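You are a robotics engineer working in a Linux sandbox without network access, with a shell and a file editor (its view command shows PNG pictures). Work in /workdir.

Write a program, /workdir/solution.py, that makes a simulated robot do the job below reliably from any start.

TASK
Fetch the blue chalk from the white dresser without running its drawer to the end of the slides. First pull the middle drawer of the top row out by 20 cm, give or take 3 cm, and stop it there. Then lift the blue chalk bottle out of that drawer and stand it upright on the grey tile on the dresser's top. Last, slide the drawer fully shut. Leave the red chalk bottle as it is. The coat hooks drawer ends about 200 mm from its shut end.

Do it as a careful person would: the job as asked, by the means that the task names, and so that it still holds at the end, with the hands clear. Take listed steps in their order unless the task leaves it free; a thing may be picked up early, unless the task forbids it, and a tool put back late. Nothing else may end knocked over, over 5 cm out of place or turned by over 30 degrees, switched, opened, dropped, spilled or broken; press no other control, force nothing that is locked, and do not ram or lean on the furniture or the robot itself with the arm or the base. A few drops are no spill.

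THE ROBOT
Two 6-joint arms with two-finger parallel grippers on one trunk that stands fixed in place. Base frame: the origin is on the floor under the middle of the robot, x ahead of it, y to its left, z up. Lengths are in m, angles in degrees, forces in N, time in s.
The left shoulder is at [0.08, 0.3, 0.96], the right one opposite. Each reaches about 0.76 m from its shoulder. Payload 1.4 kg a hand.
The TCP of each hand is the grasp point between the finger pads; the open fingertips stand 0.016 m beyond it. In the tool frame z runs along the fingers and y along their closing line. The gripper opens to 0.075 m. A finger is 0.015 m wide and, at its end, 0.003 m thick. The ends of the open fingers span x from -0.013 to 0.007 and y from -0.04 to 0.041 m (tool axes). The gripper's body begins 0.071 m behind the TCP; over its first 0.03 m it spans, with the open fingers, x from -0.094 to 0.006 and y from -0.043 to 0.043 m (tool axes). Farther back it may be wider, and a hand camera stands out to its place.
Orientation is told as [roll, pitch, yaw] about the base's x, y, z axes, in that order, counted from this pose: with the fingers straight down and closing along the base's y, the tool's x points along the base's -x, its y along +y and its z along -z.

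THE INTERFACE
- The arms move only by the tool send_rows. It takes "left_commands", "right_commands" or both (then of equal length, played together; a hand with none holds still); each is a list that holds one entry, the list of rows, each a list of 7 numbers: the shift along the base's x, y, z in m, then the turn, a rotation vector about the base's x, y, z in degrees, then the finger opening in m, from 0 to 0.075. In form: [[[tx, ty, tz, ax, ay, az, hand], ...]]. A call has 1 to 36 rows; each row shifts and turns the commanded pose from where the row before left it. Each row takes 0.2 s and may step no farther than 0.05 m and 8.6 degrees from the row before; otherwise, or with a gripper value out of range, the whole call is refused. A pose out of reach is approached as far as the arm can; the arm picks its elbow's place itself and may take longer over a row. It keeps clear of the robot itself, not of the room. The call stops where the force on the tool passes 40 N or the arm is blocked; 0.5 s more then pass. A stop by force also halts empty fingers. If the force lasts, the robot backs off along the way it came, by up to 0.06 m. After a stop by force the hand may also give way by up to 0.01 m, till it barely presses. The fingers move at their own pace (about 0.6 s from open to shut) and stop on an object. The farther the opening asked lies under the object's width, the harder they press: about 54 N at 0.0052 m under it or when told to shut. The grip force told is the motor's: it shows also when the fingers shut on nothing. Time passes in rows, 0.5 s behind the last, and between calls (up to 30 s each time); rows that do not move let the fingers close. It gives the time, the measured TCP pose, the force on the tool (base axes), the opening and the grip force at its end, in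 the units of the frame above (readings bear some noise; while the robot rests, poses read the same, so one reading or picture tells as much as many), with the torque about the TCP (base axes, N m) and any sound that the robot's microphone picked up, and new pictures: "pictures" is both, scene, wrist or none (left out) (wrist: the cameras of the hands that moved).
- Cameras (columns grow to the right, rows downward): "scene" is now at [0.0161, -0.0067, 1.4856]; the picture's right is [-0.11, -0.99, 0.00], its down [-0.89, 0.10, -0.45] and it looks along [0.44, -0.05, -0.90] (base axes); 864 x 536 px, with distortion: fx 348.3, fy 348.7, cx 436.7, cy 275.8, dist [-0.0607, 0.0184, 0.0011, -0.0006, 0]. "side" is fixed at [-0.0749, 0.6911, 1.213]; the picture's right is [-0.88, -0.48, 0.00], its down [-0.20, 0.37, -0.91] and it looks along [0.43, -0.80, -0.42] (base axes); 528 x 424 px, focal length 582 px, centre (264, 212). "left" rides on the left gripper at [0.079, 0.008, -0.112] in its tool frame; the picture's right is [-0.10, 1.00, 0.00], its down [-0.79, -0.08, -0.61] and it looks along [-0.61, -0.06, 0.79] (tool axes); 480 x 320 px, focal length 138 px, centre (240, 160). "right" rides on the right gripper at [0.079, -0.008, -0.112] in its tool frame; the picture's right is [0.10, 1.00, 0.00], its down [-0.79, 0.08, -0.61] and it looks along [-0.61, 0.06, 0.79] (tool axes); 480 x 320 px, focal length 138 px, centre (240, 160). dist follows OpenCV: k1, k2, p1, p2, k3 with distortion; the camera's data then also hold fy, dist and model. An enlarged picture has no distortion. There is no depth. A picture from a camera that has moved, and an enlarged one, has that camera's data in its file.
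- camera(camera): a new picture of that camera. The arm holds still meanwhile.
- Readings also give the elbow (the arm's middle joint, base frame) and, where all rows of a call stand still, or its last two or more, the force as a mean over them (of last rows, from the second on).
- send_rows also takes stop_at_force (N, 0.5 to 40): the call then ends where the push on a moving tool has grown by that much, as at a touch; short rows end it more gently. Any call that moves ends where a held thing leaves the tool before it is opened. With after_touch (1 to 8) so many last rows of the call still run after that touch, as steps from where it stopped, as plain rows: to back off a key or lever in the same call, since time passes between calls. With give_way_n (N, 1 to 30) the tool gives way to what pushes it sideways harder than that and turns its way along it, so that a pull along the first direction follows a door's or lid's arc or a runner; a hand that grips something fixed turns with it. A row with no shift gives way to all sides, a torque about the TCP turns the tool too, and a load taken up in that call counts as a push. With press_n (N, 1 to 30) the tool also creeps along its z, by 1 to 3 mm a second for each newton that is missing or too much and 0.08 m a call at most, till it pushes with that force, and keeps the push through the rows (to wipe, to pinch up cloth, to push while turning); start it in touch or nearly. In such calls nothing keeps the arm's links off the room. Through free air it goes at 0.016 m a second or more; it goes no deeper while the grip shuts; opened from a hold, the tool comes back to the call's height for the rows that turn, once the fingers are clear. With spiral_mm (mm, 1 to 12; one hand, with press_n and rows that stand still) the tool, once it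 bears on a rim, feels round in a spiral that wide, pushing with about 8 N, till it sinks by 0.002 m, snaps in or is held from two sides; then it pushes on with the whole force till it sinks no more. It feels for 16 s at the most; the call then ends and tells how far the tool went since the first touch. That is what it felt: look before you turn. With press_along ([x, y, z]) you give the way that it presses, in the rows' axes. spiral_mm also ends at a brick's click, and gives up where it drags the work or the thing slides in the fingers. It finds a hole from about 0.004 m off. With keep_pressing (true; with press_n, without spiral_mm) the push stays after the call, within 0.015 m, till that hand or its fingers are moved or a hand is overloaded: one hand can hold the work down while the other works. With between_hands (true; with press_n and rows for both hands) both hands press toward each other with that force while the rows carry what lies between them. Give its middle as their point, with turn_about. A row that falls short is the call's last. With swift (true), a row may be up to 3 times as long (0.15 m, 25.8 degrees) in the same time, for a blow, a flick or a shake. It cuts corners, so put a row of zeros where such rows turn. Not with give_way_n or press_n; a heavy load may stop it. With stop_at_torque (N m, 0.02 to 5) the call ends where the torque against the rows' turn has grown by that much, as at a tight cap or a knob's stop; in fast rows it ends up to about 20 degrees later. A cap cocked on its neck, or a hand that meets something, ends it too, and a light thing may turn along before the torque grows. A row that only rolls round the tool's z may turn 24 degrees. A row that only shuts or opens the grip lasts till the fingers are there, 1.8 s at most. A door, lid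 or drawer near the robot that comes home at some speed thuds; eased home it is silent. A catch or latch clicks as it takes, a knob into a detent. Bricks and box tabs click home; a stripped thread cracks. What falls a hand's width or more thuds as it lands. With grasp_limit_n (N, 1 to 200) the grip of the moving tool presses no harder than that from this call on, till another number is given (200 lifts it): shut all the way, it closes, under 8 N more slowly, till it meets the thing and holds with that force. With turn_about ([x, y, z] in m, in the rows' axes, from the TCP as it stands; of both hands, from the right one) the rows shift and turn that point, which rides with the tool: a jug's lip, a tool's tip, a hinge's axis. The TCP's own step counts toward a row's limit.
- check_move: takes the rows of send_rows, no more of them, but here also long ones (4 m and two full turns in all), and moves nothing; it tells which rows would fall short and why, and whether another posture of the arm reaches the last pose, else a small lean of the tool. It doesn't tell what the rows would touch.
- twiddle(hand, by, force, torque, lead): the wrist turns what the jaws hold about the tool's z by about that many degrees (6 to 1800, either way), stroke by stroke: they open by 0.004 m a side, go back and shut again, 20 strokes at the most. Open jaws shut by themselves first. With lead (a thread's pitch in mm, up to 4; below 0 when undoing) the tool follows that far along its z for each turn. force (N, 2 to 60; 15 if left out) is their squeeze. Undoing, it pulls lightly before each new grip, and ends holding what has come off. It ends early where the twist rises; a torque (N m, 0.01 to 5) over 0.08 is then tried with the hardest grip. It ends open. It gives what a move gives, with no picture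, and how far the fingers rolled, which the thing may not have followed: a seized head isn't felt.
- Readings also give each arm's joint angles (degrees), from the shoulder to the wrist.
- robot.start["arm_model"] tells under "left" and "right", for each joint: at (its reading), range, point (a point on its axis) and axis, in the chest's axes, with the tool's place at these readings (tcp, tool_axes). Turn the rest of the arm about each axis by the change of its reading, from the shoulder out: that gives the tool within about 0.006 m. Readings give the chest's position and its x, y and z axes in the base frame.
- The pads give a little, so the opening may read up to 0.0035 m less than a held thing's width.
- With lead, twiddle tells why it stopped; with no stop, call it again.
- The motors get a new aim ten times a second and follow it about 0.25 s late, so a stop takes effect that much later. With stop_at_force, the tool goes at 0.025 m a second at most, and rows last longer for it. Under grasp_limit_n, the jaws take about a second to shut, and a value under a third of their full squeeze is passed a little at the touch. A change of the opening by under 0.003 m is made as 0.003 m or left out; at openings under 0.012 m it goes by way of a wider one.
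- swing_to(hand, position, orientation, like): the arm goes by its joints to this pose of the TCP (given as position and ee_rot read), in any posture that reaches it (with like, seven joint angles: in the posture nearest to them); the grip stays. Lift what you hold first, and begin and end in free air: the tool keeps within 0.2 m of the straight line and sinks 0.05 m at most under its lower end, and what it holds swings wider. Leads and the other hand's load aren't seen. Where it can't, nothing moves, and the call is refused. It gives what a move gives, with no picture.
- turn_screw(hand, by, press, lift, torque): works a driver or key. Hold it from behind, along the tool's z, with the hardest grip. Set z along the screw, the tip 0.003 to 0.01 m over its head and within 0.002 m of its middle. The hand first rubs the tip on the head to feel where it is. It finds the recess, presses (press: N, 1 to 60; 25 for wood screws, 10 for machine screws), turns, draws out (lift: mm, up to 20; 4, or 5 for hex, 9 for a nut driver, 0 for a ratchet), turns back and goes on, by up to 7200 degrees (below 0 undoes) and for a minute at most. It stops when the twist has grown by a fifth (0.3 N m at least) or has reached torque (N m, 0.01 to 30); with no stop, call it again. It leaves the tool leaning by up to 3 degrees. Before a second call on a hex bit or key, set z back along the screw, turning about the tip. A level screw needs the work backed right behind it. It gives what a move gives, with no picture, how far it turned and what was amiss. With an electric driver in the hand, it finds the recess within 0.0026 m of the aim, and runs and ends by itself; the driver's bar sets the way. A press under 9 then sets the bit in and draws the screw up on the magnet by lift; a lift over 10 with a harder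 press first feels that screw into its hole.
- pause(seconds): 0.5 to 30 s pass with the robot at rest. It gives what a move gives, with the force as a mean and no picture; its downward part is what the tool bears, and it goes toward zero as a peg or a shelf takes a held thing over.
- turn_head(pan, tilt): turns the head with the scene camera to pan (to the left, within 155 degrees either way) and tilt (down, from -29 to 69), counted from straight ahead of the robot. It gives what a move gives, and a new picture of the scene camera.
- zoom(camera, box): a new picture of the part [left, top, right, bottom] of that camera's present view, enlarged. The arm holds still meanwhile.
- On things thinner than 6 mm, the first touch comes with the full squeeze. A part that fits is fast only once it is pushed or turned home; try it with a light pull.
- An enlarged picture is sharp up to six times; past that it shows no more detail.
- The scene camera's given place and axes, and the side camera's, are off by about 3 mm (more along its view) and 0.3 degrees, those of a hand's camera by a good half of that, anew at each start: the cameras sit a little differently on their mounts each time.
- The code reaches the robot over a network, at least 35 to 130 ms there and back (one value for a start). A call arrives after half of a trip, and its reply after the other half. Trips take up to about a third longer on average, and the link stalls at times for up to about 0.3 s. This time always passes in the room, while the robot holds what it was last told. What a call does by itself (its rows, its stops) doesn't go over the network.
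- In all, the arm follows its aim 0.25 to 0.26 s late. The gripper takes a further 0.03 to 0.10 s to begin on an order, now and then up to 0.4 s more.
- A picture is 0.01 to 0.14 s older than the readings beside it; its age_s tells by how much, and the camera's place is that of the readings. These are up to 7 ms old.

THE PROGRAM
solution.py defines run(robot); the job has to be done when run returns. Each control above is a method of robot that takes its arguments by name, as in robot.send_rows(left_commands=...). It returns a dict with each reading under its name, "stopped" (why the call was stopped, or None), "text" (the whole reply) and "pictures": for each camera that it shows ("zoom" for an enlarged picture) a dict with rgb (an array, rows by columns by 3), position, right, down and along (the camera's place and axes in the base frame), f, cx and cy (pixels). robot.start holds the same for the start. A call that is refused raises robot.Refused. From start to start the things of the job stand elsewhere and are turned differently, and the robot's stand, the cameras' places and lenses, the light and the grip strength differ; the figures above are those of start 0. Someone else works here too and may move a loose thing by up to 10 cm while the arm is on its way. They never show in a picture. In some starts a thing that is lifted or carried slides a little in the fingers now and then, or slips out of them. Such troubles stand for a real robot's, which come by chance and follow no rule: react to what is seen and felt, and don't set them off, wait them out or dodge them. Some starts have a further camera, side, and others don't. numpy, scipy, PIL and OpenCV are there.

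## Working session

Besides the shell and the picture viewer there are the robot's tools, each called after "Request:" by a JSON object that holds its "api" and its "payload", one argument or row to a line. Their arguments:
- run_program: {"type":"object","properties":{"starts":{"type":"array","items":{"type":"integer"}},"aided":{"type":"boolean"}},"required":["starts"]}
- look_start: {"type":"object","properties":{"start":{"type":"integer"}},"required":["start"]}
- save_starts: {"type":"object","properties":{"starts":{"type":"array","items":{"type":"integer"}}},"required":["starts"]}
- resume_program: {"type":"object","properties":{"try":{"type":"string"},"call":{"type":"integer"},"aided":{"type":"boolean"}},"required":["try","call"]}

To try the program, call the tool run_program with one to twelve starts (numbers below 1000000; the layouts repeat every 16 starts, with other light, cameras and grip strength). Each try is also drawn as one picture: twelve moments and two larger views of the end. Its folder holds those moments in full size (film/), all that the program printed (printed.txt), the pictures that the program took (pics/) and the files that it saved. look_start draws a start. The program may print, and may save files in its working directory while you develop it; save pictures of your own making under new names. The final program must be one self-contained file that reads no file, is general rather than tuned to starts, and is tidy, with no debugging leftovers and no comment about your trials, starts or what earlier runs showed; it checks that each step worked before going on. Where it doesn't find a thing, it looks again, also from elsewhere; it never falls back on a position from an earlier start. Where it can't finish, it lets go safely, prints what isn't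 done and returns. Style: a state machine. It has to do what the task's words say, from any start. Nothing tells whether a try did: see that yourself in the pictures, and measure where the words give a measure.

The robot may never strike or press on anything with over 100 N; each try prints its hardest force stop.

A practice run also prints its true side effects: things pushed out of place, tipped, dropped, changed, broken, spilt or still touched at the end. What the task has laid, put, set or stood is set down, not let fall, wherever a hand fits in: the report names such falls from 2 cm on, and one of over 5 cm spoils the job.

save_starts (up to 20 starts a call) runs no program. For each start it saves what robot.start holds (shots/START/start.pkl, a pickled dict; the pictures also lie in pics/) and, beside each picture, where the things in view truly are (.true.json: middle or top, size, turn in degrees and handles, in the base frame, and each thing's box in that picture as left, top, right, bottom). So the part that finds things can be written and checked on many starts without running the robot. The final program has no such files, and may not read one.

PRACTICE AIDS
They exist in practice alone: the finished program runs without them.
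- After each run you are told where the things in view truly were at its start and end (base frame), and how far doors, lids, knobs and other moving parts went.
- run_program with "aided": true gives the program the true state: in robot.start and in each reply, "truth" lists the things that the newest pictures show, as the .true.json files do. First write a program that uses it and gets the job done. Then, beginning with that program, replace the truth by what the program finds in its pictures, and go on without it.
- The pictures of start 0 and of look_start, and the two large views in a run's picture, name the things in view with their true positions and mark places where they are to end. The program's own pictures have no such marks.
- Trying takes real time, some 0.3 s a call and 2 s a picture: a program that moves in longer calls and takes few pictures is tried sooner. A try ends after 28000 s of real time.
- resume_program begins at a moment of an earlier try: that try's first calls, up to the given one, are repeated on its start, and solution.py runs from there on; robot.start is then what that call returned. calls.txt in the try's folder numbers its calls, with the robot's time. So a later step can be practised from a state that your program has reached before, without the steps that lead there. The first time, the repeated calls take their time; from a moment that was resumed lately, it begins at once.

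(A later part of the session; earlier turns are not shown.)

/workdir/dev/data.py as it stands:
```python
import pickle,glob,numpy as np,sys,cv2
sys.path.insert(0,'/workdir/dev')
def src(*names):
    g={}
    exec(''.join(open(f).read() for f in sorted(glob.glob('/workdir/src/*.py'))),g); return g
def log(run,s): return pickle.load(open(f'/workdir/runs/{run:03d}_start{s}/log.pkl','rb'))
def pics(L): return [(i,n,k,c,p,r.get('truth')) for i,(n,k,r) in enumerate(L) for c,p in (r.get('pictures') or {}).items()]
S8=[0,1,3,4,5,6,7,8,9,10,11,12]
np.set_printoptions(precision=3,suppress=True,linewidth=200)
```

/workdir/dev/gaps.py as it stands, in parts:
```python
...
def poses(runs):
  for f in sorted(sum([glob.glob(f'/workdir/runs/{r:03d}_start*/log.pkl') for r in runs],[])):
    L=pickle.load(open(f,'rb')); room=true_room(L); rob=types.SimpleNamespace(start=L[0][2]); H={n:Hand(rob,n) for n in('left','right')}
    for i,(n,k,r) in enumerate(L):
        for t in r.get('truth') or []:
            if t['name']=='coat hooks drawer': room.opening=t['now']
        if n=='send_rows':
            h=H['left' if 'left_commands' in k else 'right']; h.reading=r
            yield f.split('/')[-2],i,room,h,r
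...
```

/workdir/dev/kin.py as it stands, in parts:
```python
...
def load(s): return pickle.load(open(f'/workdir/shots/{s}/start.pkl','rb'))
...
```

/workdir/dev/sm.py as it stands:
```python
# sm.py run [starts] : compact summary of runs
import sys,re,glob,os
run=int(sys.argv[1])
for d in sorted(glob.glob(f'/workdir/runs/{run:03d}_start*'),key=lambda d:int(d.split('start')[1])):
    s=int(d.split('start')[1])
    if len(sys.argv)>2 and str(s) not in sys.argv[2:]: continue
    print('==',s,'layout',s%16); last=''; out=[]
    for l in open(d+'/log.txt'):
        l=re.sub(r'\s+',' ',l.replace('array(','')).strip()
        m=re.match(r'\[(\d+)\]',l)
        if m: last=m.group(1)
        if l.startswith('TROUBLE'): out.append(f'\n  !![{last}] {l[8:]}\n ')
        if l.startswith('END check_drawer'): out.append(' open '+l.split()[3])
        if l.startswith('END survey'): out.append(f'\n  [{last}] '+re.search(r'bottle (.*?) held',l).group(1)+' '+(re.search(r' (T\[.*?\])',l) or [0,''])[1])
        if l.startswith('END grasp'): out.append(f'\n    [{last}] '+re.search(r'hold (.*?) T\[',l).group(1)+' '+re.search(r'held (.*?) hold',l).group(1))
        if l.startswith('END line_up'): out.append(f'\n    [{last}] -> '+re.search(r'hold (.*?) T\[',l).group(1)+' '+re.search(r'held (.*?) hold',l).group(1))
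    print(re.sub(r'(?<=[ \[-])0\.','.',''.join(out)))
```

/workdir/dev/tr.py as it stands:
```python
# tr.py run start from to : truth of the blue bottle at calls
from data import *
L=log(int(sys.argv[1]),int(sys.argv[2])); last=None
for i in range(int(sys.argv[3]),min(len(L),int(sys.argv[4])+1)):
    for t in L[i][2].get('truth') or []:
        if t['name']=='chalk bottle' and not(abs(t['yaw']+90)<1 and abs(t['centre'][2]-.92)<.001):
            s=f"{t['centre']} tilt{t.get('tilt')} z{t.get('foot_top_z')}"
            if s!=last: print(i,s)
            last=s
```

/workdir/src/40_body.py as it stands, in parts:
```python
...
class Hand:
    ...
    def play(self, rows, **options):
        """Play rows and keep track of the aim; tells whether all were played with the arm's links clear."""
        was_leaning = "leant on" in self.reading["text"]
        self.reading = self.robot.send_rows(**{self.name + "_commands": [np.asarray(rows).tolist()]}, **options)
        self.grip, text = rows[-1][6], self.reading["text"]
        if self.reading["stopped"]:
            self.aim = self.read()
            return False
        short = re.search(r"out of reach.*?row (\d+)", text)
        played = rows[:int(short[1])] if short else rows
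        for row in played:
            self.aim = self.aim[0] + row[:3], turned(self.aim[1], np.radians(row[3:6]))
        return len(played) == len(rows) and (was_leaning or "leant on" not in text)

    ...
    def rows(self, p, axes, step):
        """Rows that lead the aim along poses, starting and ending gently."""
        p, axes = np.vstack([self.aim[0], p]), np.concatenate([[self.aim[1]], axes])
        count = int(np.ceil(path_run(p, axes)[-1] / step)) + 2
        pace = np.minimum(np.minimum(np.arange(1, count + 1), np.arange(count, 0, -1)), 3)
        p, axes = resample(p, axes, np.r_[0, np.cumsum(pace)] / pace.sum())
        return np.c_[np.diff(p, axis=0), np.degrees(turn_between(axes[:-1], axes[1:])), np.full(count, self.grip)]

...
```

```bash
cd /workdir; rm -rf dev/src_016; cp -r src dev/src_019; python3 dev/sm.py 19 39 | cut -c1-130; cd dev; python3 tr.py 19 39 64 82; grep -c "leant\|out of reach" ../runs/019*/log.txt | cut -d/ -f3- | tr '\n' ' '; cat > sets.py <<'E'
# per release of the bottle: true tilt and foot height just before, and shove during the grasp
from data import *
def blue(r):
    for t in r.get('truth') or []:
        if t['name']=='chalk bottle' and not(abs(t['yaw']+90)<1 and abs(t['centre'][2]-.92)<.001): return t
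for f in sorted(sum([glob.glob(f'/workdir/runs/{int(r):03d}_start*/log.pkl') for r in sys.argv[1:]],[])):
    L=pickle.load(open(f,'rb')); out=[]; last=None
    for i,(n,k,r) in enumerate(L):
        if n=='send_rows' and i>1:
            h='left' if 'left_commands' in k else 'right'; rows=k[h+'_commands'][0]; pr=[x for m,_,x in L[:i] if m=='send_rows']
            if pr and len(rows)==1 and rows[0][6]>.06 and .04<pr[-1][h+'_width']<.056 and last:
                fl=min((.593,.84,.849),key=lambda z:abs(z-last['foot_top_z'][0])); after=blue(r) or last
                out.append(f"[{i}] tilt{last['tilt']} h{(last['foot_top_z'][0]-after['foot_top_z'][0])*1000:.0f}")
        last=blue(r) or last
    print(f.split('/')[-2][1:].replace('_start',':'),*out,end=' | ')
E
python3 sets.py 16 18 19
```

```text
== 39 layout 7
 open .2114
  [44] B[ .4605 -.0842 .593 ][ . -. 1.] T[.6798 .0301 .849 ]
    [61] H left [ .461 -.084 .705] az-105 t60 way30 B[ .0982 -. .0572][-.863 . -.505]
  !![67] carry the left arm was stopped: stopped in row 7 (left hand): the held thing left the tool; the commanded pose is now the
  open .2114
  [75] B[ .4996 -.0701 .593 ][. . 1.] T[.6798 .0301 .849 ]
    [90] H left [ .5 -.07 .692] az-83 t60 way0 B[ .0851 -. .0521][-.84 . -.542]
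    [101] -> H left [.672 .033 .948] az-24 t59 way60 B[ .0849 -. .0514][-.861 . -.508]
  [122] B[.6727 .0332 .849 ][-. -. 1.] T[.6798 .0341 .849 ] open -.0
  [161] B[.6728 .0332 .849 ][-. -. 1.] T[.6798 .0301 .849 ]
64 [0.454, -0.075, 0.674] tilt2 z[0.593, 0.755]
65 [0.461, -0.079, 0.677] tilt1 z[0.597, 0.758]
66 [0.477, -0.084, 0.702] tilt2 z[0.621, 0.783]
67 [0.499, -0.068, 0.673] tilt0 z[0.593, 0.753]
019_start25/log.txt:0 019_start35/log.txt:0 019_start38/log.txt:0 019_start39/log.txt:0 019_start45/log.txt:0 019_start55/log.txt:0 16:10 [134] tilt3 h0 | 16:11 [81] tilt7 h-1 | 16:12 [82] tilt4 h-1 | 16:14 [87] tilt1 h0 | 16:2 [89] tilt3 h-1 | 16:4 [128] tilt3 h-1 | 16:5 [92] tilt3 h-1 [133] tilt6 h-1 | 16:7 [92] tilt7 h-1 | 16:8 [93] tilt5 h0 [133] tilt6 h-1 | 16:9 [128] tilt3 h-1 [172] tilt4 h-1 | 18:16 [110] tilt12 h0 | 18:17 [87] tilt8 h-1 [131] tilt3 h0 | 18:19 [106] tilt5 h-1 [146] tilt1 h0 | 18:22 [115] tilt2 h0 | 18:23 [91] tilt7 h-1 | 18:24 [89] tilt4 h0 [130] tilt6 h0 | 18:25 [93] tilt3 h0 [139] tilt0 h8 | 18:26 [121] tilt1 h0 | 18:29 [135] tilt1 h0 [180] tilt4 h0 | 18:31 [119] tilt1 h0 [164] tilt5 h0 | 18:36 [90] tilt3 h0 | 18:46 [84] tilt1 h0 | 19:25 [90] tilt3 h-1 [135] tilt6 h-1 | 19:35 [107] tilt4 h0 [149] tilt1 h0 | 19:38 [115] tilt4 h8 | 19:39 [113] tilt2 h0 | 19:45 [110] tilt3 h0 [156] tilt7 h-1 | 19:55 [86] tilt1 h0 | 
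```

```bash
cd /workdir && ls && wc -l src/* && cat src/00_head.py src/10_geom.py src/20_plan.py
```

```text
dev
pics
runs
shots
solution.py
src
start0
   75 src/00_head.py
  264 src/10_geom.py
  239 src/20_plan.py
  311 src/30_see.py
  185 src/40_body.py
  420 src/50_job.py
 1494 total
"""Fetch the blue chalk from the dresser's top middle drawer and stand it on the grey tile."""
import re
from collections import Counter, namedtuple

import cv2
import numpy as np
from scipy import ndimage
from scipy.linalg import block_diag
from scipy.optimize import least_squares
from scipy.spatial.distance import cdist
from scipy.spatial.transform import Rotation, Slerp

UP = np.array([0.0, 0.0, 1.0])

# The robot
TOOL_AT_ZERO = np.diag([-1.0, 1.0, -1.0])
PLATE_BOX = ([-0.10, -0.46, 0.80], [0.162, 0.46, 0.872])
PEDESTAL_RADIUS = 0.06
MAST = np.array([-0.03, 0.0, 0.045])  # x, y and radius of the head's mast
WIDE_OPEN, PALM = 0.075, 0.071
REACH_PER_DEGREE = 0.0012  # spare reach that is worth a degree of spare joint travel
SPARE_REACH = 0.003  # by so much an aim stays short of the arm's full stretch
ARM_STRETCH = 0.0004  # metres that the tool yields to a newton, unseen by the readings
MOST_OFF = 0.032  # a thing seen farther than this from its place has been moved
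MOST_LAG, MOST_LAG_LOADED = 0.024, 0.055  # a hand farther than this from its aim presses on something

# The dresser, in its own frame (see Room); boxes are mirrored to the right
HANDLE_Z, ROW_PITCH, COLUMN_PITCH = 0.703, 0.24, 0.436
BAR_HALF, BAR_RADIUS, POST_SIDE, POST_RADIUS = 0.0575, 0.0045, 0.05, 0.004
FRONT, FRONT_INSIDE, FRONT_TOP = 0.034, 0.053, 0.809
FLOOR_Z, RIM_Z, INSIDE_HALF, BOARD = 0.593, 0.717, 0.191, 0.013  # the wooden box behind the front
TOP_EDGE, TOP_BACK, TOP_HALF, TOP_UNDER, TOP_Z, RAIL_UNDER = 0.026, 0.50, 0.665, 0.82, 0.84, 0.80
WALL_SIDE = 0.76
SOFFIT_SIDE, SOFFIT_Z, SOFFIT_SLOPE = -0.26, 1.255, 0.33  # the sloping ceiling over the right part
CARCASS_BOXES = [([TOP_EDGE, -1, TOP_UNDER], [1, TOP_HALF, TOP_Z]),
                 ([FRONT_INSIDE, -1, RAIL_UNDER], [1, TOP_HALF, TOP_Z]),
                 ([FRONT, INSIDE_HALF + BOARD, 0], [1, TOP_HALF, TOP_Z]),
                 ([-BAR_RADIUS, COLUMN_PITCH - BAR_HALF, 0], [1, COLUMN_PITCH + BAR_HALF, HANDLE_Z + BAR_RADIUS])]
DRAWER_BOXES = [([FRONT, -1, 0], [FRONT_INSIDE, COLUMN_PITCH / 2, FRONT_TOP]),
                ([FRONT, -1, 0], [FRONT_INSIDE + BOARD, INSIDE_HALF, RIM_Z]),
                ([FRONT, INSIDE_HALF, 0], [1, INSIDE_HALF + BOARD, RIM_Z]),
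                ([FRONT, -1, 0], [1, INSIDE_HALF, FLOOR_Z])]
CLUTTER_HEIGHT = 0.165
MAP_LOW, MAP_CELL = np.array([TOP_EDGE, -TOP_HALF]), 0.004

# The chalk bottles and the tile
BOTTLE_RADIUS, BOTTLE_BODY, BOTTLE_HEIGHT = 0.0255, 0.118, 0.16
TILE_HALF, TILE_Z = 0.075, 0.849
TILE_SHADE = 0.9  # the tile is darker than this share of the wood's brightness

# Grips on the bottle: the fingers' tilt from its axis and their height over its foot
GRIPS = np.array([(tilt, height) for tilt in range(-10, 91, 5) for height in (0.072, 0.085, 0.099, 0.112)
                  if (BOTTLE_HEIGHT - height) * np.cos(np.radians(tilt)) < PALM - 0.008])
GRIP_COST = 0.2 * np.exp((GRIPS[:, 1] - BOTTLE_BODY) / 0.012)  # a high grip leaves the bottle little room to slide
REGRASP_COST = 0.15
AROUND_BOTTLE, AROUND_BAR = 0.069, 0.03  # finger openings
BOTTLE_SQUEEZE = 40
STANDOFF, HOVER = 0.06, 0.04

# The drawer's travel
OPEN_LEAST, OPEN_WISHED, OPEN_MOST = 0.177, 0.213, 0.223
HALF_SHUT, SHUT_WITHIN = 0.13, 0.002
MOST_DRAG, STUCK_FORCE, MOST_PUSH = 28.0, 7.0, 38.0
MOST_VISITS = 12

# Sight
HEAD_TILT = 57.0
OUTLINE_WORTH = 20  # an outline tells as much as so many points measured apart
HAND_DOUBT = [0.008] * 3 + [0.06] * 3  # how far a hand may be shifted, and turned about its wrist

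# Paths
ARC = 0.22  # metres of path that a radian of turn counts for
ROOM_WANTED, TAUTNESS = 0.06, 2.0


# --------------------------------------------------------------------------- geometry

def unit(v):
    v = np.asarray(v, float)
    return v / np.linalg.norm(v, axis=-1, keepdims=True)


def dot(a, b):
    return np.sum(a * b, axis=-1)


def level(azimuth):
    """The horizontal unit vectors at these azimuths (degrees)."""
    a = np.radians(azimuth)
    return np.stack([np.cos(a), np.sin(a), np.zeros_like(a)], axis=-1)


def bearing(v):
    return np.degrees(np.arctan2(v[..., 1], v[..., 0]))


def grid(*values):
    """Every combination of the values, as one flat array for each."""
    return [g.ravel() for g in np.meshgrid(*[np.asarray(v, float) for v in values], indexing="ij")]


def leaning(azimuth, tilt):
    """Unit vectors that lean from straight down toward an azimuth."""
    t = np.radians(np.asarray(tilt, float))[..., None]
    return level(azimuth) * np.sin(t) - UP * np.cos(t)


def level_jaws(azimuth, tilt):
    """Tool axes for leaning fingers that close along a horizontal line, the camera below them."""
    z = leaning(azimuth, tilt)
    y = np.broadcast_to(level(np.asarray(azimuth) + 90.0), z.shape)
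    return np.stack([np.cross(y, z), y, z], axis=-1)


def bar_jaws(azimuth, tilt, side):
    """Tool axes for leaning fingers that close across a horizontal bar, the camera to one side."""
    z = leaning(azimuth, tilt)
    x = np.broadcast_to(side * level(azimuth + 90.0), z.shape)
    return np.stack([x, np.cross(z, x), z], axis=-1)


def turn_between(a, b):
    """The rotation vector (radians, base axes) that takes the axes a to the axes b."""
    return Rotation.from_matrix(b @ np.swapaxes(a, -1, -2)).as_rotvec()


def least_turn(a, b):
    """The smallest rotation vector that takes the direction a to the direction b."""
    normal = np.cross(a, b)
    return normal / max(np.linalg.norm(normal), 1e-9) * np.arctan2(np.linalg.norm(normal), a @ b)


def turned(axes, rotvec):
    rotvec = np.asarray(rotvec, float)
    return Rotation.from_rotvec(rotvec.reshape(-1, 3)).as_matrix().reshape(rotvec.shape + (3,)) @ axes


def undone(motion):
    """The inverse of a motion that is given as a shift and a matrix."""
    shift, turn = motion
    return -shift @ turn, turn.T


def box_distance(x, y, z, low, high):
    a, b, c = (np.maximum(lo - v, v - hi) for v, lo, hi in zip((x, y, z), low, high))
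    outside = np.sqrt(np.maximum(a, 0) ** 2 + np.maximum(b, 0) ** 2 + np.maximum(c, 0) ** 2)
    return outside + np.minimum(np.maximum(np.maximum(a, b), c), 0)


def cylinder(a, b, radius):
    """Points on both rims of a cylinder."""
    across = np.linalg.svd(np.subtract([b], [a]))[2][1:]
    ring = radius * level(np.arange(0, 360, 12.0))[:, :2] @ across
    return np.vstack([a + ring, b + ring])


def hand_spheres(opening):
    """Spheres (x, y, z, radius in the tool frame) that cover the gripper and its camera."""
    half, balls = opening / 2, []
    for s in (-1, 1):
        balls += [(-0.003, s * (half - 0.004), 0.008, 0.009), (-0.004, s * (half + 0.001), -0.022, 0.011)]
        balls += [(x, s * (half + 0.009), -0.044, 0.011) for x in (-0.004, -0.04)]
        balls += [(x, s * (half + 0.016), -0.062, 0.011) for x in np.linspace(-0.003, -0.085, 6)]
        balls += [(x, s * 0.032, -0.088, 0.013) for x in np.linspace(-0.005, -0.083, 4)]
    balls += [(x, 0, -0.086, 0.015) for x in (-0.008, -0.080)]
    balls += [(-0.044, 0, z, 0.032) for z in (-0.115, -0.140, -0.165)]
    balls += [(-0.082, 0, -0.105, 0.018), (0.087, 0, -0.122, 0.02)]
    balls += [(x, 0, -0.12, 0.008) for x in np.linspace(0, 0.06, 5)]
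    return np.array(balls)


class Arm:
    """Closed-form kinematics of one arm: a turning base, three parallel joints and a two-joint wrist."""

    def __init__(self, model, chest):
        real = [i for i, axis in enumerate(model["axis"]) if np.linalg.norm(axis) > 0.5]
        point = np.array(model["point"])[real] + chest
        axis = unit(np.array(model["axis"])[real])
        reading, self.limits = np.array(model["at"])[real], np.array(model["range"])[real]
        tool = np.array(model["tool_axes"]).T
        wrist = point[5] + axis[5] * dot(point[4] - point[5], axis[5])
        self.wrist_in_tool = (wrist - np.array(model["tcp"]) - chest) @ tool
        outward = np.cross(axis[1], UP)
        self.base = np.array([point[0][0], point[0][1], point[1][2]])
        self.shoulder_out = dot(point[1] - self.base, outward)
        links = np.diff([point[1], point[2], point[3], wrist], axis=0)
        self.lengths = np.linalg.norm(links, axis=1)
        slope = np.degrees(np.arctan2(links @ outward, links[:, 2]))
        self.zeros = (reading[1:4] - np.diff(slope, prepend=0) + 180) % 360 - 180

    def plane(self, p, axes):
        """For tool poses: the wrist, the level direction in which the arm points, and its last link's direction."""
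        wrist = p + axes @ self.wrist_in_tool
        out = unit((wrist - self.base) * [1, 1, 0])
        across = np.cross(UP, out)
        return wrist, out, unit(axes[..., 2] - across * dot(axes[..., 2], across)[..., None])

    def within_reach(self, p, axes):
        """The positions, drawn in as far as they overstretch the arm."""
        wrist, out, link = self.plane(p, axes)
        span = wrist - self.lengths[2] * link - self.base - self.shoulder_out * out
        return p - out * np.maximum(np.linalg.norm(span, axis=-1, keepdims=True) + SPARE_REACH - self.lengths[:2].sum(), 0)

    def solve(self, p, axes):
        """For tool poses: the degrees left to the nearest joint limit or to full stretch, and spheres over the links."""
        upper, fore, last = self.lengths
        wrist, out, link = self.plane(p, axes)
        across = np.cross(UP, out)
        motor = np.cross(link, across)
        knuckle, shoulder = wrist - last * link, self.base + self.shoulder_out * out
        r, h = dot(knuckle - shoulder, out), (knuckle - shoulder)[..., 2]
        bend = np.arccos(np.clip((r * r + h * h - upper ** 2 - fore ** 2) / (2 * upper * fore), -1, 1))
        lift = np.arctan2(r, h) - np.arctan2(fore * np.sin(bend), upper + fore * np.cos(bend))
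        pitch = np.pi - np.arctan2(dot(link, out), -link[..., 2]) - lift - bend
        yaw, roll = (np.arccos(np.clip(cosine, -1, 1)) for cosine in (dot(axes[..., 2], across), -dot(axes[..., 0], motor)))
        joints = np.degrees(np.stack([lift, bend, pitch, yaw, roll], axis=-1))
        joints[..., :3] += self.zeros
        slack = np.minimum(joints - self.limits[1:, 0], self.limits[1:, 1] - joints)
        slack[..., 2] *= np.clip(bend, 0.3, 1)  # the pitch swings widely when the arm is nearly straight
        slack = np.minimum(slack.min(axis=-1), (upper + fore - SPARE_REACH - np.hypot(r, h)) / REACH_PER_DEGREE)

        elbow = shoulder + upper * (out * np.sin(lift)[..., None] + UP * np.cos(lift)[..., None])
        centres = [wrist + 0.035 * motor, wrist + 0.065 * motor, (wrist + knuckle) / 2]
        centres += [wrist + 0.088 * motor + 0.022 * (c * link + s * across) for c, s, _ in level(np.arange(-90, 91, 45.0))]
        centres += [knuckle + (elbow - knuckle) * s for s in (0, 0.2, 0.4, 0.6, 0.8, 1)]
        radii = [0.036] * 3 + [0.015] * 5 + [0.042, 0.036, 0.036, 0.040, 0.048, 0.055]
        return slack, np.stack(centres, axis=-2), np.array(radii)


class Bottle:
    """A chalk bottle, by the middle of its foot and the direction of its nozzle."""

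    def __init__(self, foot, axis):
        self.foot, self.axis = foot, axis

    def at(self, height):
        return self.foot + np.multiply.outer(height, self.axis)

    def upright(self):
        return self.axis[2] > 0.9

    def frame(self):
        return turned(np.eye(3), least_turn(UP, self.axis))

    def body(self):
        return cylinder(self.foot, self.at(BOTTLE_BODY), BOTTLE_RADIUS)

    def spheres(self):
        rim = self.at(0.01) + 0.017 * level(np.arange(0, 360, 60.0)) @ self.frame().T
        stack = self.at(np.array([0.035, 0.065, 0.095, 0.128, 0.152]))
        return np.c_[np.vstack([rim, stack]), [0.01] * 6 + [BOTTLE_RADIUS + 0.002] * 3 + [0.014, 0.009]]

    def in_tool(self, p, axes):
        return Bottle((self.foot - p) @ axes, self.axis @ axes)

    def in_base(self, p, axes):
        return Bottle(p + axes @ self.foot, axes @ self.axis)


class Tile:
    """The grey tile, by the middle of its upper face and its turn."""

    def __init__(self, middle, yaw):
        self.middle, self.sides = middle, level([yaw, yaw + 90.0])

    def margin(self, points):
        """How far points lie inside the tile's edge, seen from above."""
        return TILE_HALF - np.abs((points - self.middle) @ self.sides.T).max(axis=-1)


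class Room:
    """What is known of the dresser and of the things on it.

    The dresser's frame has its origin on the floor under the shut middle handle; its axes point
    into the dresser, to the left and up.
    """

    def __init__(self, origin, yaw):
        self.origin, self.yaw = np.asarray(origin, float), yaw
        self.inward, self.left = level(yaw), level(yaw + 90.0)
        self.axes = np.stack([self.inward, self.left, UP], axis=-1)
        self.opening = 0.0
        self.clutter = self.free = self.tile = None

    def local(self, points):
        return (points - self.origin) @ self.axes

    def world(self, points):
        return self.origin + np.asarray(points, float) @ self.axes.T

    def handle(self, opening):
        return self.world([-opening, 0, HANDLE_Z])

    def bar(self, opening=None):
        """Points along the middle handle's bar."""
        middle = self.handle(self.opening if opening is None else opening)
        return middle + np.outer(np.linspace(-BAR_HALF, BAR_HALF, 9), self.left)

    def free_travel(self):
        """How far, up to the wished opening, the drawer comes out before its front nears the robot's plate."""
        edge = self.world([(FRONT, side, FRONT_TOP) for side in np.linspace(-COLUMN_PITCH / 2, COLUMN_PITCH / 2, 21)])
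        openings = np.linspace(OPEN_LEAST + 0.01, OPEN_WISHED, 30)
        gap = box_distance(*np.moveaxis(edge - self.inward * openings[:, None, None], -1, 0), *PLATE_BOX).min(axis=1)
        return openings[gap > 0].max(initial=openings[0])

    def inside(self, z):
        """The corners, at this height, of the part of the drawer that stands out."""
        depth, side = grid([FRONT - self.opening, TOP_EDGE], [-INSIDE_HALF, INSIDE_HALF])
        return self.world(np.c_[depth, side, z + 0 * side])

    def below(self, point):
        """The place on the tile, the top or the drawer's floor that lies under a point."""
        on_top = point[2] > TOP_UNDER and self.local(point)[0] > TOP_EDGE
        z = (TILE_Z if self.tile and self.tile.margin(point) > 0 else TOP_Z) if on_top else FLOOR_Z
        return np.r_[point[:2], z]

    def distance(self, points):
        """How far points are from the furniture, the walls and the clutter on the top."""
        depth, side, z = np.ascontiguousarray(np.moveaxis(self.local(points), -1, 0), np.float32)
        half, slid = np.abs(side), depth + np.float32(self.opening)
        parts = [box_distance(depth, half, z, *box) for box in CARCASS_BOXES]
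        parts += [box_distance(slid, half, z, *box) for box in DRAWER_BOXES]
        under = (SOFFIT_Z - SOFFIT_SLOPE * depth - z) / np.hypot(1, SOFFIT_SLOPE)
        parts += [TOP_BACK - depth, WALL_SIDE - half, np.maximum(under, side - SOFFIT_SIDE)]
        if self.free is not None:
            parts.append(np.hypot(self.room_on_top(points), np.maximum(np.abs(z - TOP_Z) - CLUTTER_HEIGHT, 0)))
        return np.min(parts, axis=0).astype(float)

    def note_clutter(self, standing, shown):
        """Take over a map of what stands on the top; parts that were never seen count as taken."""
        self.clutter = np.where(shown, standing, True if self.clutter is None else self.clutter)
        self.free = MAP_CELL * ndimage.distance_transform_edt(~self.clutter)

    def room_on_top(self, points):
        """The horizontal distance from points to the clutter on the top."""
        cell = (self.local(points)[..., :2] - MAP_LOW) / MAP_CELL
        inside = np.clip(cell, 0, np.array(self.free.shape) - 1)
        on_map = ndimage.map_coordinates(self.free, np.moveaxis(inside, -1, 0), order=1)
        return np.hypot(on_map, np.hypot(*np.moveaxis(cell - inside, -1, 0)) * MAP_CELL)


# --------------------------------------------------------------------------- planning

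Hold = namedtuple("Hold", "hand p axes way opening")  # a tool pose at a thing, the way back out and the jaws' gap
Path = namedtuple("Path", "p axes gap")  # tool poses, and the room that each has


def alike(a, b):
    return a.hand is b.hand and np.linalg.norm(a.p - b.p) < 0.03 and np.linalg.norm(turn_between(a.axes, b.axes)) < 0.3


def path_run(p, axes):
    """The length along a path at each of its poses, turns included."""
    turns = np.linalg.norm(turn_between(axes[:-1], axes[1:]), axis=1)
    return np.r_[0, np.cumsum(np.maximum(np.linalg.norm(np.diff(p, axis=0), axis=1), ARC * turns) + 1e-9)]


def resample(p, axes, shares):
    """The poses at these shares of a path's length."""
    run = path_run(p, axes)
    at = np.clip(shares, 0, 1) * run[-1]
    return (np.stack([np.interp(at, run, column) for column in p.T], axis=1),
            Slerp(run, Rotation.from_matrix(axes))(at).as_matrix())


def through(poses, spacing, most=1000):
    """Evenly spaced poses on the straight lines through the given ones."""
    p, axes = (np.array(part) for part in zip(*poses))
    return resample(p, axes, np.linspace(0, 1, int(np.clip(path_run(p, axes)[-1] / spacing, 4, most))))


def risk(slack, gap):
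    """A cost for having little joint travel (degrees) or room (m) to spare; infinite with none."""
    cost = np.exp(-np.abs(gap) / 0.009) + np.exp(-np.abs(gap) / 0.003) + 0.2 * np.exp(-np.abs(slack) / 6)
    return np.where((slack > 0) & (gap > 0), cost, np.inf)


class Checker:
    """Tells how much room one arm has, with what it carries, and finds paths for it."""

    def __init__(self, arm, room, opening, others=(), load=None):
        self.arm, self.room, self.others = arm, room, others
        self.balls = hand_spheres(opening) if load is None else np.vstack([hand_spheres(opening), load])

    def spheres(self, p, axes):
        slack, centres, radii = self.arm.solve(p, axes)
        carried = p[..., None, :] + self.balls[:, :3] @ np.swapaxes(axes, -1, -2)
        return slack, np.concatenate([centres, carried], axis=-2), np.r_[radii, self.balls[:, 3]]

    def gaps(self, p, axes):
        """The joints' slack and each sphere's distance from whatever is nearest."""
        slack, centres, radii = self.spheres(p, axes)
        x, y, z = np.moveaxis(centres, -1, 0)
        gap = np.minimum(self.room.distance(centres), box_distance(x, y, z, *PLATE_BOX))
        gap = np.minimum(gap, np.hypot(x - MAST[0], y - MAST[1]) - MAST[2])
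        carried = np.s_[..., -len(self.balls):]
        from_base = np.hypot(x[carried] - self.arm.base[0], y[carried] - self.arm.base[1])
        gap[carried] = np.minimum(gap[carried], from_base - PEDESTAL_RADIUS)
        if len(self.others):
            apart = cdist(centres.reshape(-1, 3), self.others[:, :3]) - self.others[:, 3]
            gap = np.minimum(gap, apart.min(axis=1).reshape(gap.shape))
        return slack, gap - radii

    def margins(self, p, axes):
        slack, gaps = self.gaps(p, axes)
        return slack, gaps.min(axis=-1)

    def holds(self, p, axes, axis):
        """For tool poses at a bottle with this axis: the cost of each, and its best way in and out."""
        cost, way = np.full(len(p), np.inf), np.zeros_like(p)
        kept = np.flatnonzero(self.arm.solve(p, axes)[0] > 0)
        at_bottle = risk(*self.margins(p[kept], axes[kept]))
        kept, at_bottle = kept[at_bottle < np.inf], at_bottle[at_bottle < np.inf]
        p, axes = p[kept], axes[kept]
        for slant in np.radians([0, 30, 60, 85]):
            out = axis * np.cos(slant) + np.cross(axis, axes[..., 1]) * np.sin(slant)
            on_way = [risk(*self.margins(p + out * STANDOFF * share, axes)) for share in (0.5, 1)]
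            total = np.maximum(at_bottle, np.max(on_way, axis=0)) + 0.2 * on_way[1] + 0.05 * (1 + dot(out, axes[..., 2]))
            better = total < cost[kept]
            cost[kept[better]], way[kept[better]] = total[better], out[better]
        return cost, way

    def straight(self, *poses):
        p, axes = through(poses, 0.004)
        return Path(p, axes, self.margins(p, axes)[1])

    def over(self, hold):
        """The pose just above a hold; drawn back as far as the arm's reach asks for."""
        back = np.outer(np.arange(0, 0.061, 0.005), unit((self.arm.base - hold.p) * [1, 1, 0]))
        above = hold.p + HOVER * UP + back
        slack = self.arm.solve(above, np.repeat([hold.axes], len(back), axis=0))[0]
        return above[np.argmax(np.minimum(slack, 8))], hold.axes

    def way_up(self, p, axes):
        """Poses that lead from this one, between the drawer's front and the top, to over the top."""
        rise = TILE_Z + HOVER - ((p + self.balls[:, :3] @ axes.T)[:, 2] - self.balls[:, 3]).min()
        if rise <= 0:
            return [(p, axes)]
        shift, swing = grid(np.arange(-0.09, 0.051, 0.01), [0, -15, 15, -30, 30])
        foot, turns = p + np.outer(shift, self.room.inward), turned(axes, np.outer(np.radians(swing), UP))
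        shaft = foot[:, None] + np.outer(np.linspace(min(rise, 0.015), rise, 14), UP)
        slack, gap = self.margins(shaft, np.repeat(turns[:, None], 14, axis=1))
        rating = np.minimum(gap, 0.03).min(axis=1) + 0.0003 * np.minimum(slack, 10).min(axis=1)
        best = np.argmax(rating - 0.05 * np.abs(shift) - 0.0001 * np.abs(swing))
        return [(p, axes), (shaft[best, 0], turns[best]), (shaft[best, -1], turns[best])]

    def route(self, start, goal):
        """A clear path from one pose to another, or None.

        Rough paths are relaxed in turn till one keeps nearly as much room as its ends allow;
        else the roomiest is taken.
        """
        up, down = self.way_up(*start), self.way_up(*goal)[::-1]
        middle = (up[-1][0] + down[0][0]) / 2 - self.arm.base
        azimuth = bearing(middle)
        tilt = np.mean([np.degrees(np.arccos(-axes[2, 2])) for _, axes in (start, goal)])
        ahead = level_jaws(azimuth, tilt)
        near = self.arm.base + level(azimuth) * (0.28 + 0.2 * np.sin(np.radians(tilt)))
        guesses = [up + [(self.arm.base + middle, ahead)] + down, up + [(near + 0.08 * UP, ahead)] + down]
        if np.linalg.norm(turn_between(start[1], goal[1])) < 2:
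            guesses.insert(0, up + down)
            guesses.insert(0 if np.linalg.norm(goal[0] - start[0]) < 0.15 else 3, [start, goal])

        ends = np.array([start[0], goal[0]])
        end_slack, end_gap = self.margins(ends, np.array([start[1], goal[1]]))
        best, best_rating = None, 0.0
        for guess in guesses:
            p, axes = through(zip(*self.relax(*through(guess, 0.016, 60))), 0.004)
            slack, gap = self.margins(p, axes)
            fair_gap = np.minimum((end_gap - 0.003 + 0.15 * cdist(p, ends)).min(axis=1), 0.02)
            rating = min(1 + (gap - fair_gap).min() / 0.016, 1 + (slack.min() - min(end_slack.min() - 2, 4)) / 4)
            if rating > best_rating:
                best, best_rating = Path(p, axes, gap), rating
            if rating >= 0.9:
                break
        return best

    def relax(self, p, axes):
        """Pull a chain of poses taut while pushing it off obstacles and joint limits."""
        def poses(x):
            return x[..., :3], turned(axes, (x[..., 3:] - heading) / ARC * UP)

        def strain(x):
            slack, gaps = self.gaps(*poses(x))
            near = np.maximum(ROOM_WANTED - gaps, 0)
            return np.concatenate([0.004 * np.maximum(20 - slack, 0)[..., None], 400 * near ** 3], axis=-1)

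        def cost(x):
            return np.sum(strain(x) ** 2) + TAUTNESS * np.sum(np.diff(x, axis=0) ** 2)

        n = len(p)
        heading = ARC * np.r_[0, np.cumsum(turn_between(axes[:-1], axes[1:])[:, 2])][:, None]
        x = np.c_[p, heading]
        chain = np.diff(np.eye(n), axis=0)
        chain = TAUTNESS * np.kron(chain.T @ chain, np.eye(4))
        damping, now = 1.0, cost(x)
        for _ in range(40):
            probes = strain(x + 1e-3 * np.vstack([np.zeros(4), np.eye(4)])[:, None])
            slope = np.moveaxis((probes[1:] - probes[0]) / 1e-3, 0, -1)
            hessian = chain + block_diag(*(np.swapaxes(slope, 1, 2) @ slope))
            gradient = chain @ x.ravel() + np.einsum("nsk,ns->nk", slope, probes[0]).ravel()
            step = np.linalg.solve(hessian[4:-4, 4:-4] + damping * np.eye(4 * n - 8), -gradient[4:-4])
            trial = x + np.pad(step.reshape(-1, 4), ((1, 1), (0, 0))) / max(1, np.abs(step).max() / 0.02)
            then = cost(trial)
            if then < now:
                x, now, damping = trial, then, damping / 3
            else:
                damping *= 5
            if np.abs(step).max() < 3e-4:
                break
        return poses(x)


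class Planner:
    """Chooses how to take the bottle and where to stand it.

    A grip that fits into the drawer may be too steep to reach the tile. Then the bottle is first
    stood where there is more room, in the drawer or on the top, and taken again with a flatter grip.
    """

    def __init__(self, hands, room):
        self.checkers = {hand: Checker(hand.arm, room, AROUND_BOTTLE) for hand in hands}
        tile = room.tile
        offsets = np.arange(0, TILE_HALF - BOTTLE_RADIUS, 0.007)
        on_tile = np.vstack([tile.middle + np.outer(offsets, level(bearing(hand.arm.base - tile.middle))) for hand in hands])
        depth, side = grid(TOP_EDGE + np.array([0.05, 0.075]), np.arange(-0.45, 0.46, 0.05))
        on_top = room.world(np.c_[depth, side, TOP_Z + 0 * side])
        clear = np.minimum(np.minimum(depth - TOP_EDGE, -tile.margin(on_top)), room.room_on_top(on_top) - 0.02)
        on_top, clear = on_top[clear > 0.04], clear[clear > 0.04]
        depth, side = grid(FRONT_INSIDE - room.opening + np.array([0.1, 0.125]), [-0.03, 0.03])
        self.spots = np.vstack([on_tile, on_top, room.world(np.c_[depth, side, FLOOR_Z + 0 * side])])
        margin = np.r_[TILE_HALF - np.linalg.norm(on_tile - tile.middle, axis=1), clear, TILE_HALF + 0 * side]
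        own_cost = np.exp((BOTTLE_RADIUS - margin) / 0.012)

        swings = [np.arange(-120, 121, 15) if spot[2] < TOP_Z else [0, -20, 20, -40, 40] for spot in self.spots]
        self.spot_of = np.repeat(np.arange(len(swings)), [len(s) for s in swings])
        self.swing = np.concatenate(swings)
        self.stand_cost = {hand: np.full((len(GRIPS), len(self.spots)), np.inf) for hand in hands}
        for hand, table in self.stand_cost.items():
            for row, (tilt, height) in zip(table, GRIPS):
                held = Bottle(np.zeros(3), UP).in_tool(height * UP, level_jaws(0.0, tilt))
                np.minimum.at(row, self.spot_of, self.stands(hand, held)[0])

        every = np.vstack(list(self.stand_cost.values()))
        taking = every + np.tile(GRIP_COST, len(hands))[:, None] + REGRASP_COST
        final = np.arange(len(self.spots)) < len(on_tile)
        self.spot_cost = np.where(final, own_cost, np.inf)
        for _ in range(2):
            onward = (every + self.spot_cost).min(axis=1)
            self.spot_cost = own_cost + np.where(final, 0, (taking + onward[:, None]).min(axis=0))

    def stands(self, hand, held):
        """Costs, poses and ways out for standing a held bottle upright, for each spot and swing."""
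        checker, spots = self.checkers[hand], self.spots[self.spot_of]
        tilt = np.degrees(np.arctan2(-held.axis[0], -held.axis[2]))
        axes = level_jaws(bearing(spots - checker.arm.base) + self.swing, tilt)
        p = spots - axes @ held.foot
        cost, way = checker.holds(p, axes, UP)
        return cost + 0.0004 * np.abs(self.swing), p, axes, way

    def places(self, hand, held):
        """Holds that stand the held bottle upright: the best first, those that lead nowhere last."""
        cost, p, axes, way = self.stands(hand, held)
        cost += np.minimum(self.spot_cost[self.spot_of], 10)
        return [Hold(hand, p[i], axes[i], way[i], AROUND_BOTTLE) for i in np.argsort(cost) if cost[i] < np.inf]

    def grasps(self, bottle):
        """Holds on the bottle that lead on to the tile, the best first."""
        grip, azimuth = grid(range(len(GRIPS)), np.arange(0, 360, 7.5))
        grip = grip.astype(int)
        p, axes = bottle.at(GRIPS[grip, 1]), bottle.frame() @ level_jaws(azimuth, GRIPS[grip, 0])
        found = []
        for hand, checker in self.checkers.items():
            cost, way = checker.holds(p, axes, bottle.axis)
            cost += (GRIP_COST + (self.stand_cost[hand] + self.spot_cost).min(axis=1))[grip]
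            cost += 0.03 * np.abs(axes[..., 1] @ unit(bottle.foot - checker.arm.base))
            found += [(cost[i], Hold(hand, p[i], axes[i], way[i], AROUND_BOTTLE)) for i in np.flatnonzero(cost < np.inf)]
        return [hold for _, hold in sorted(found, key=lambda entry: entry[0])]
```

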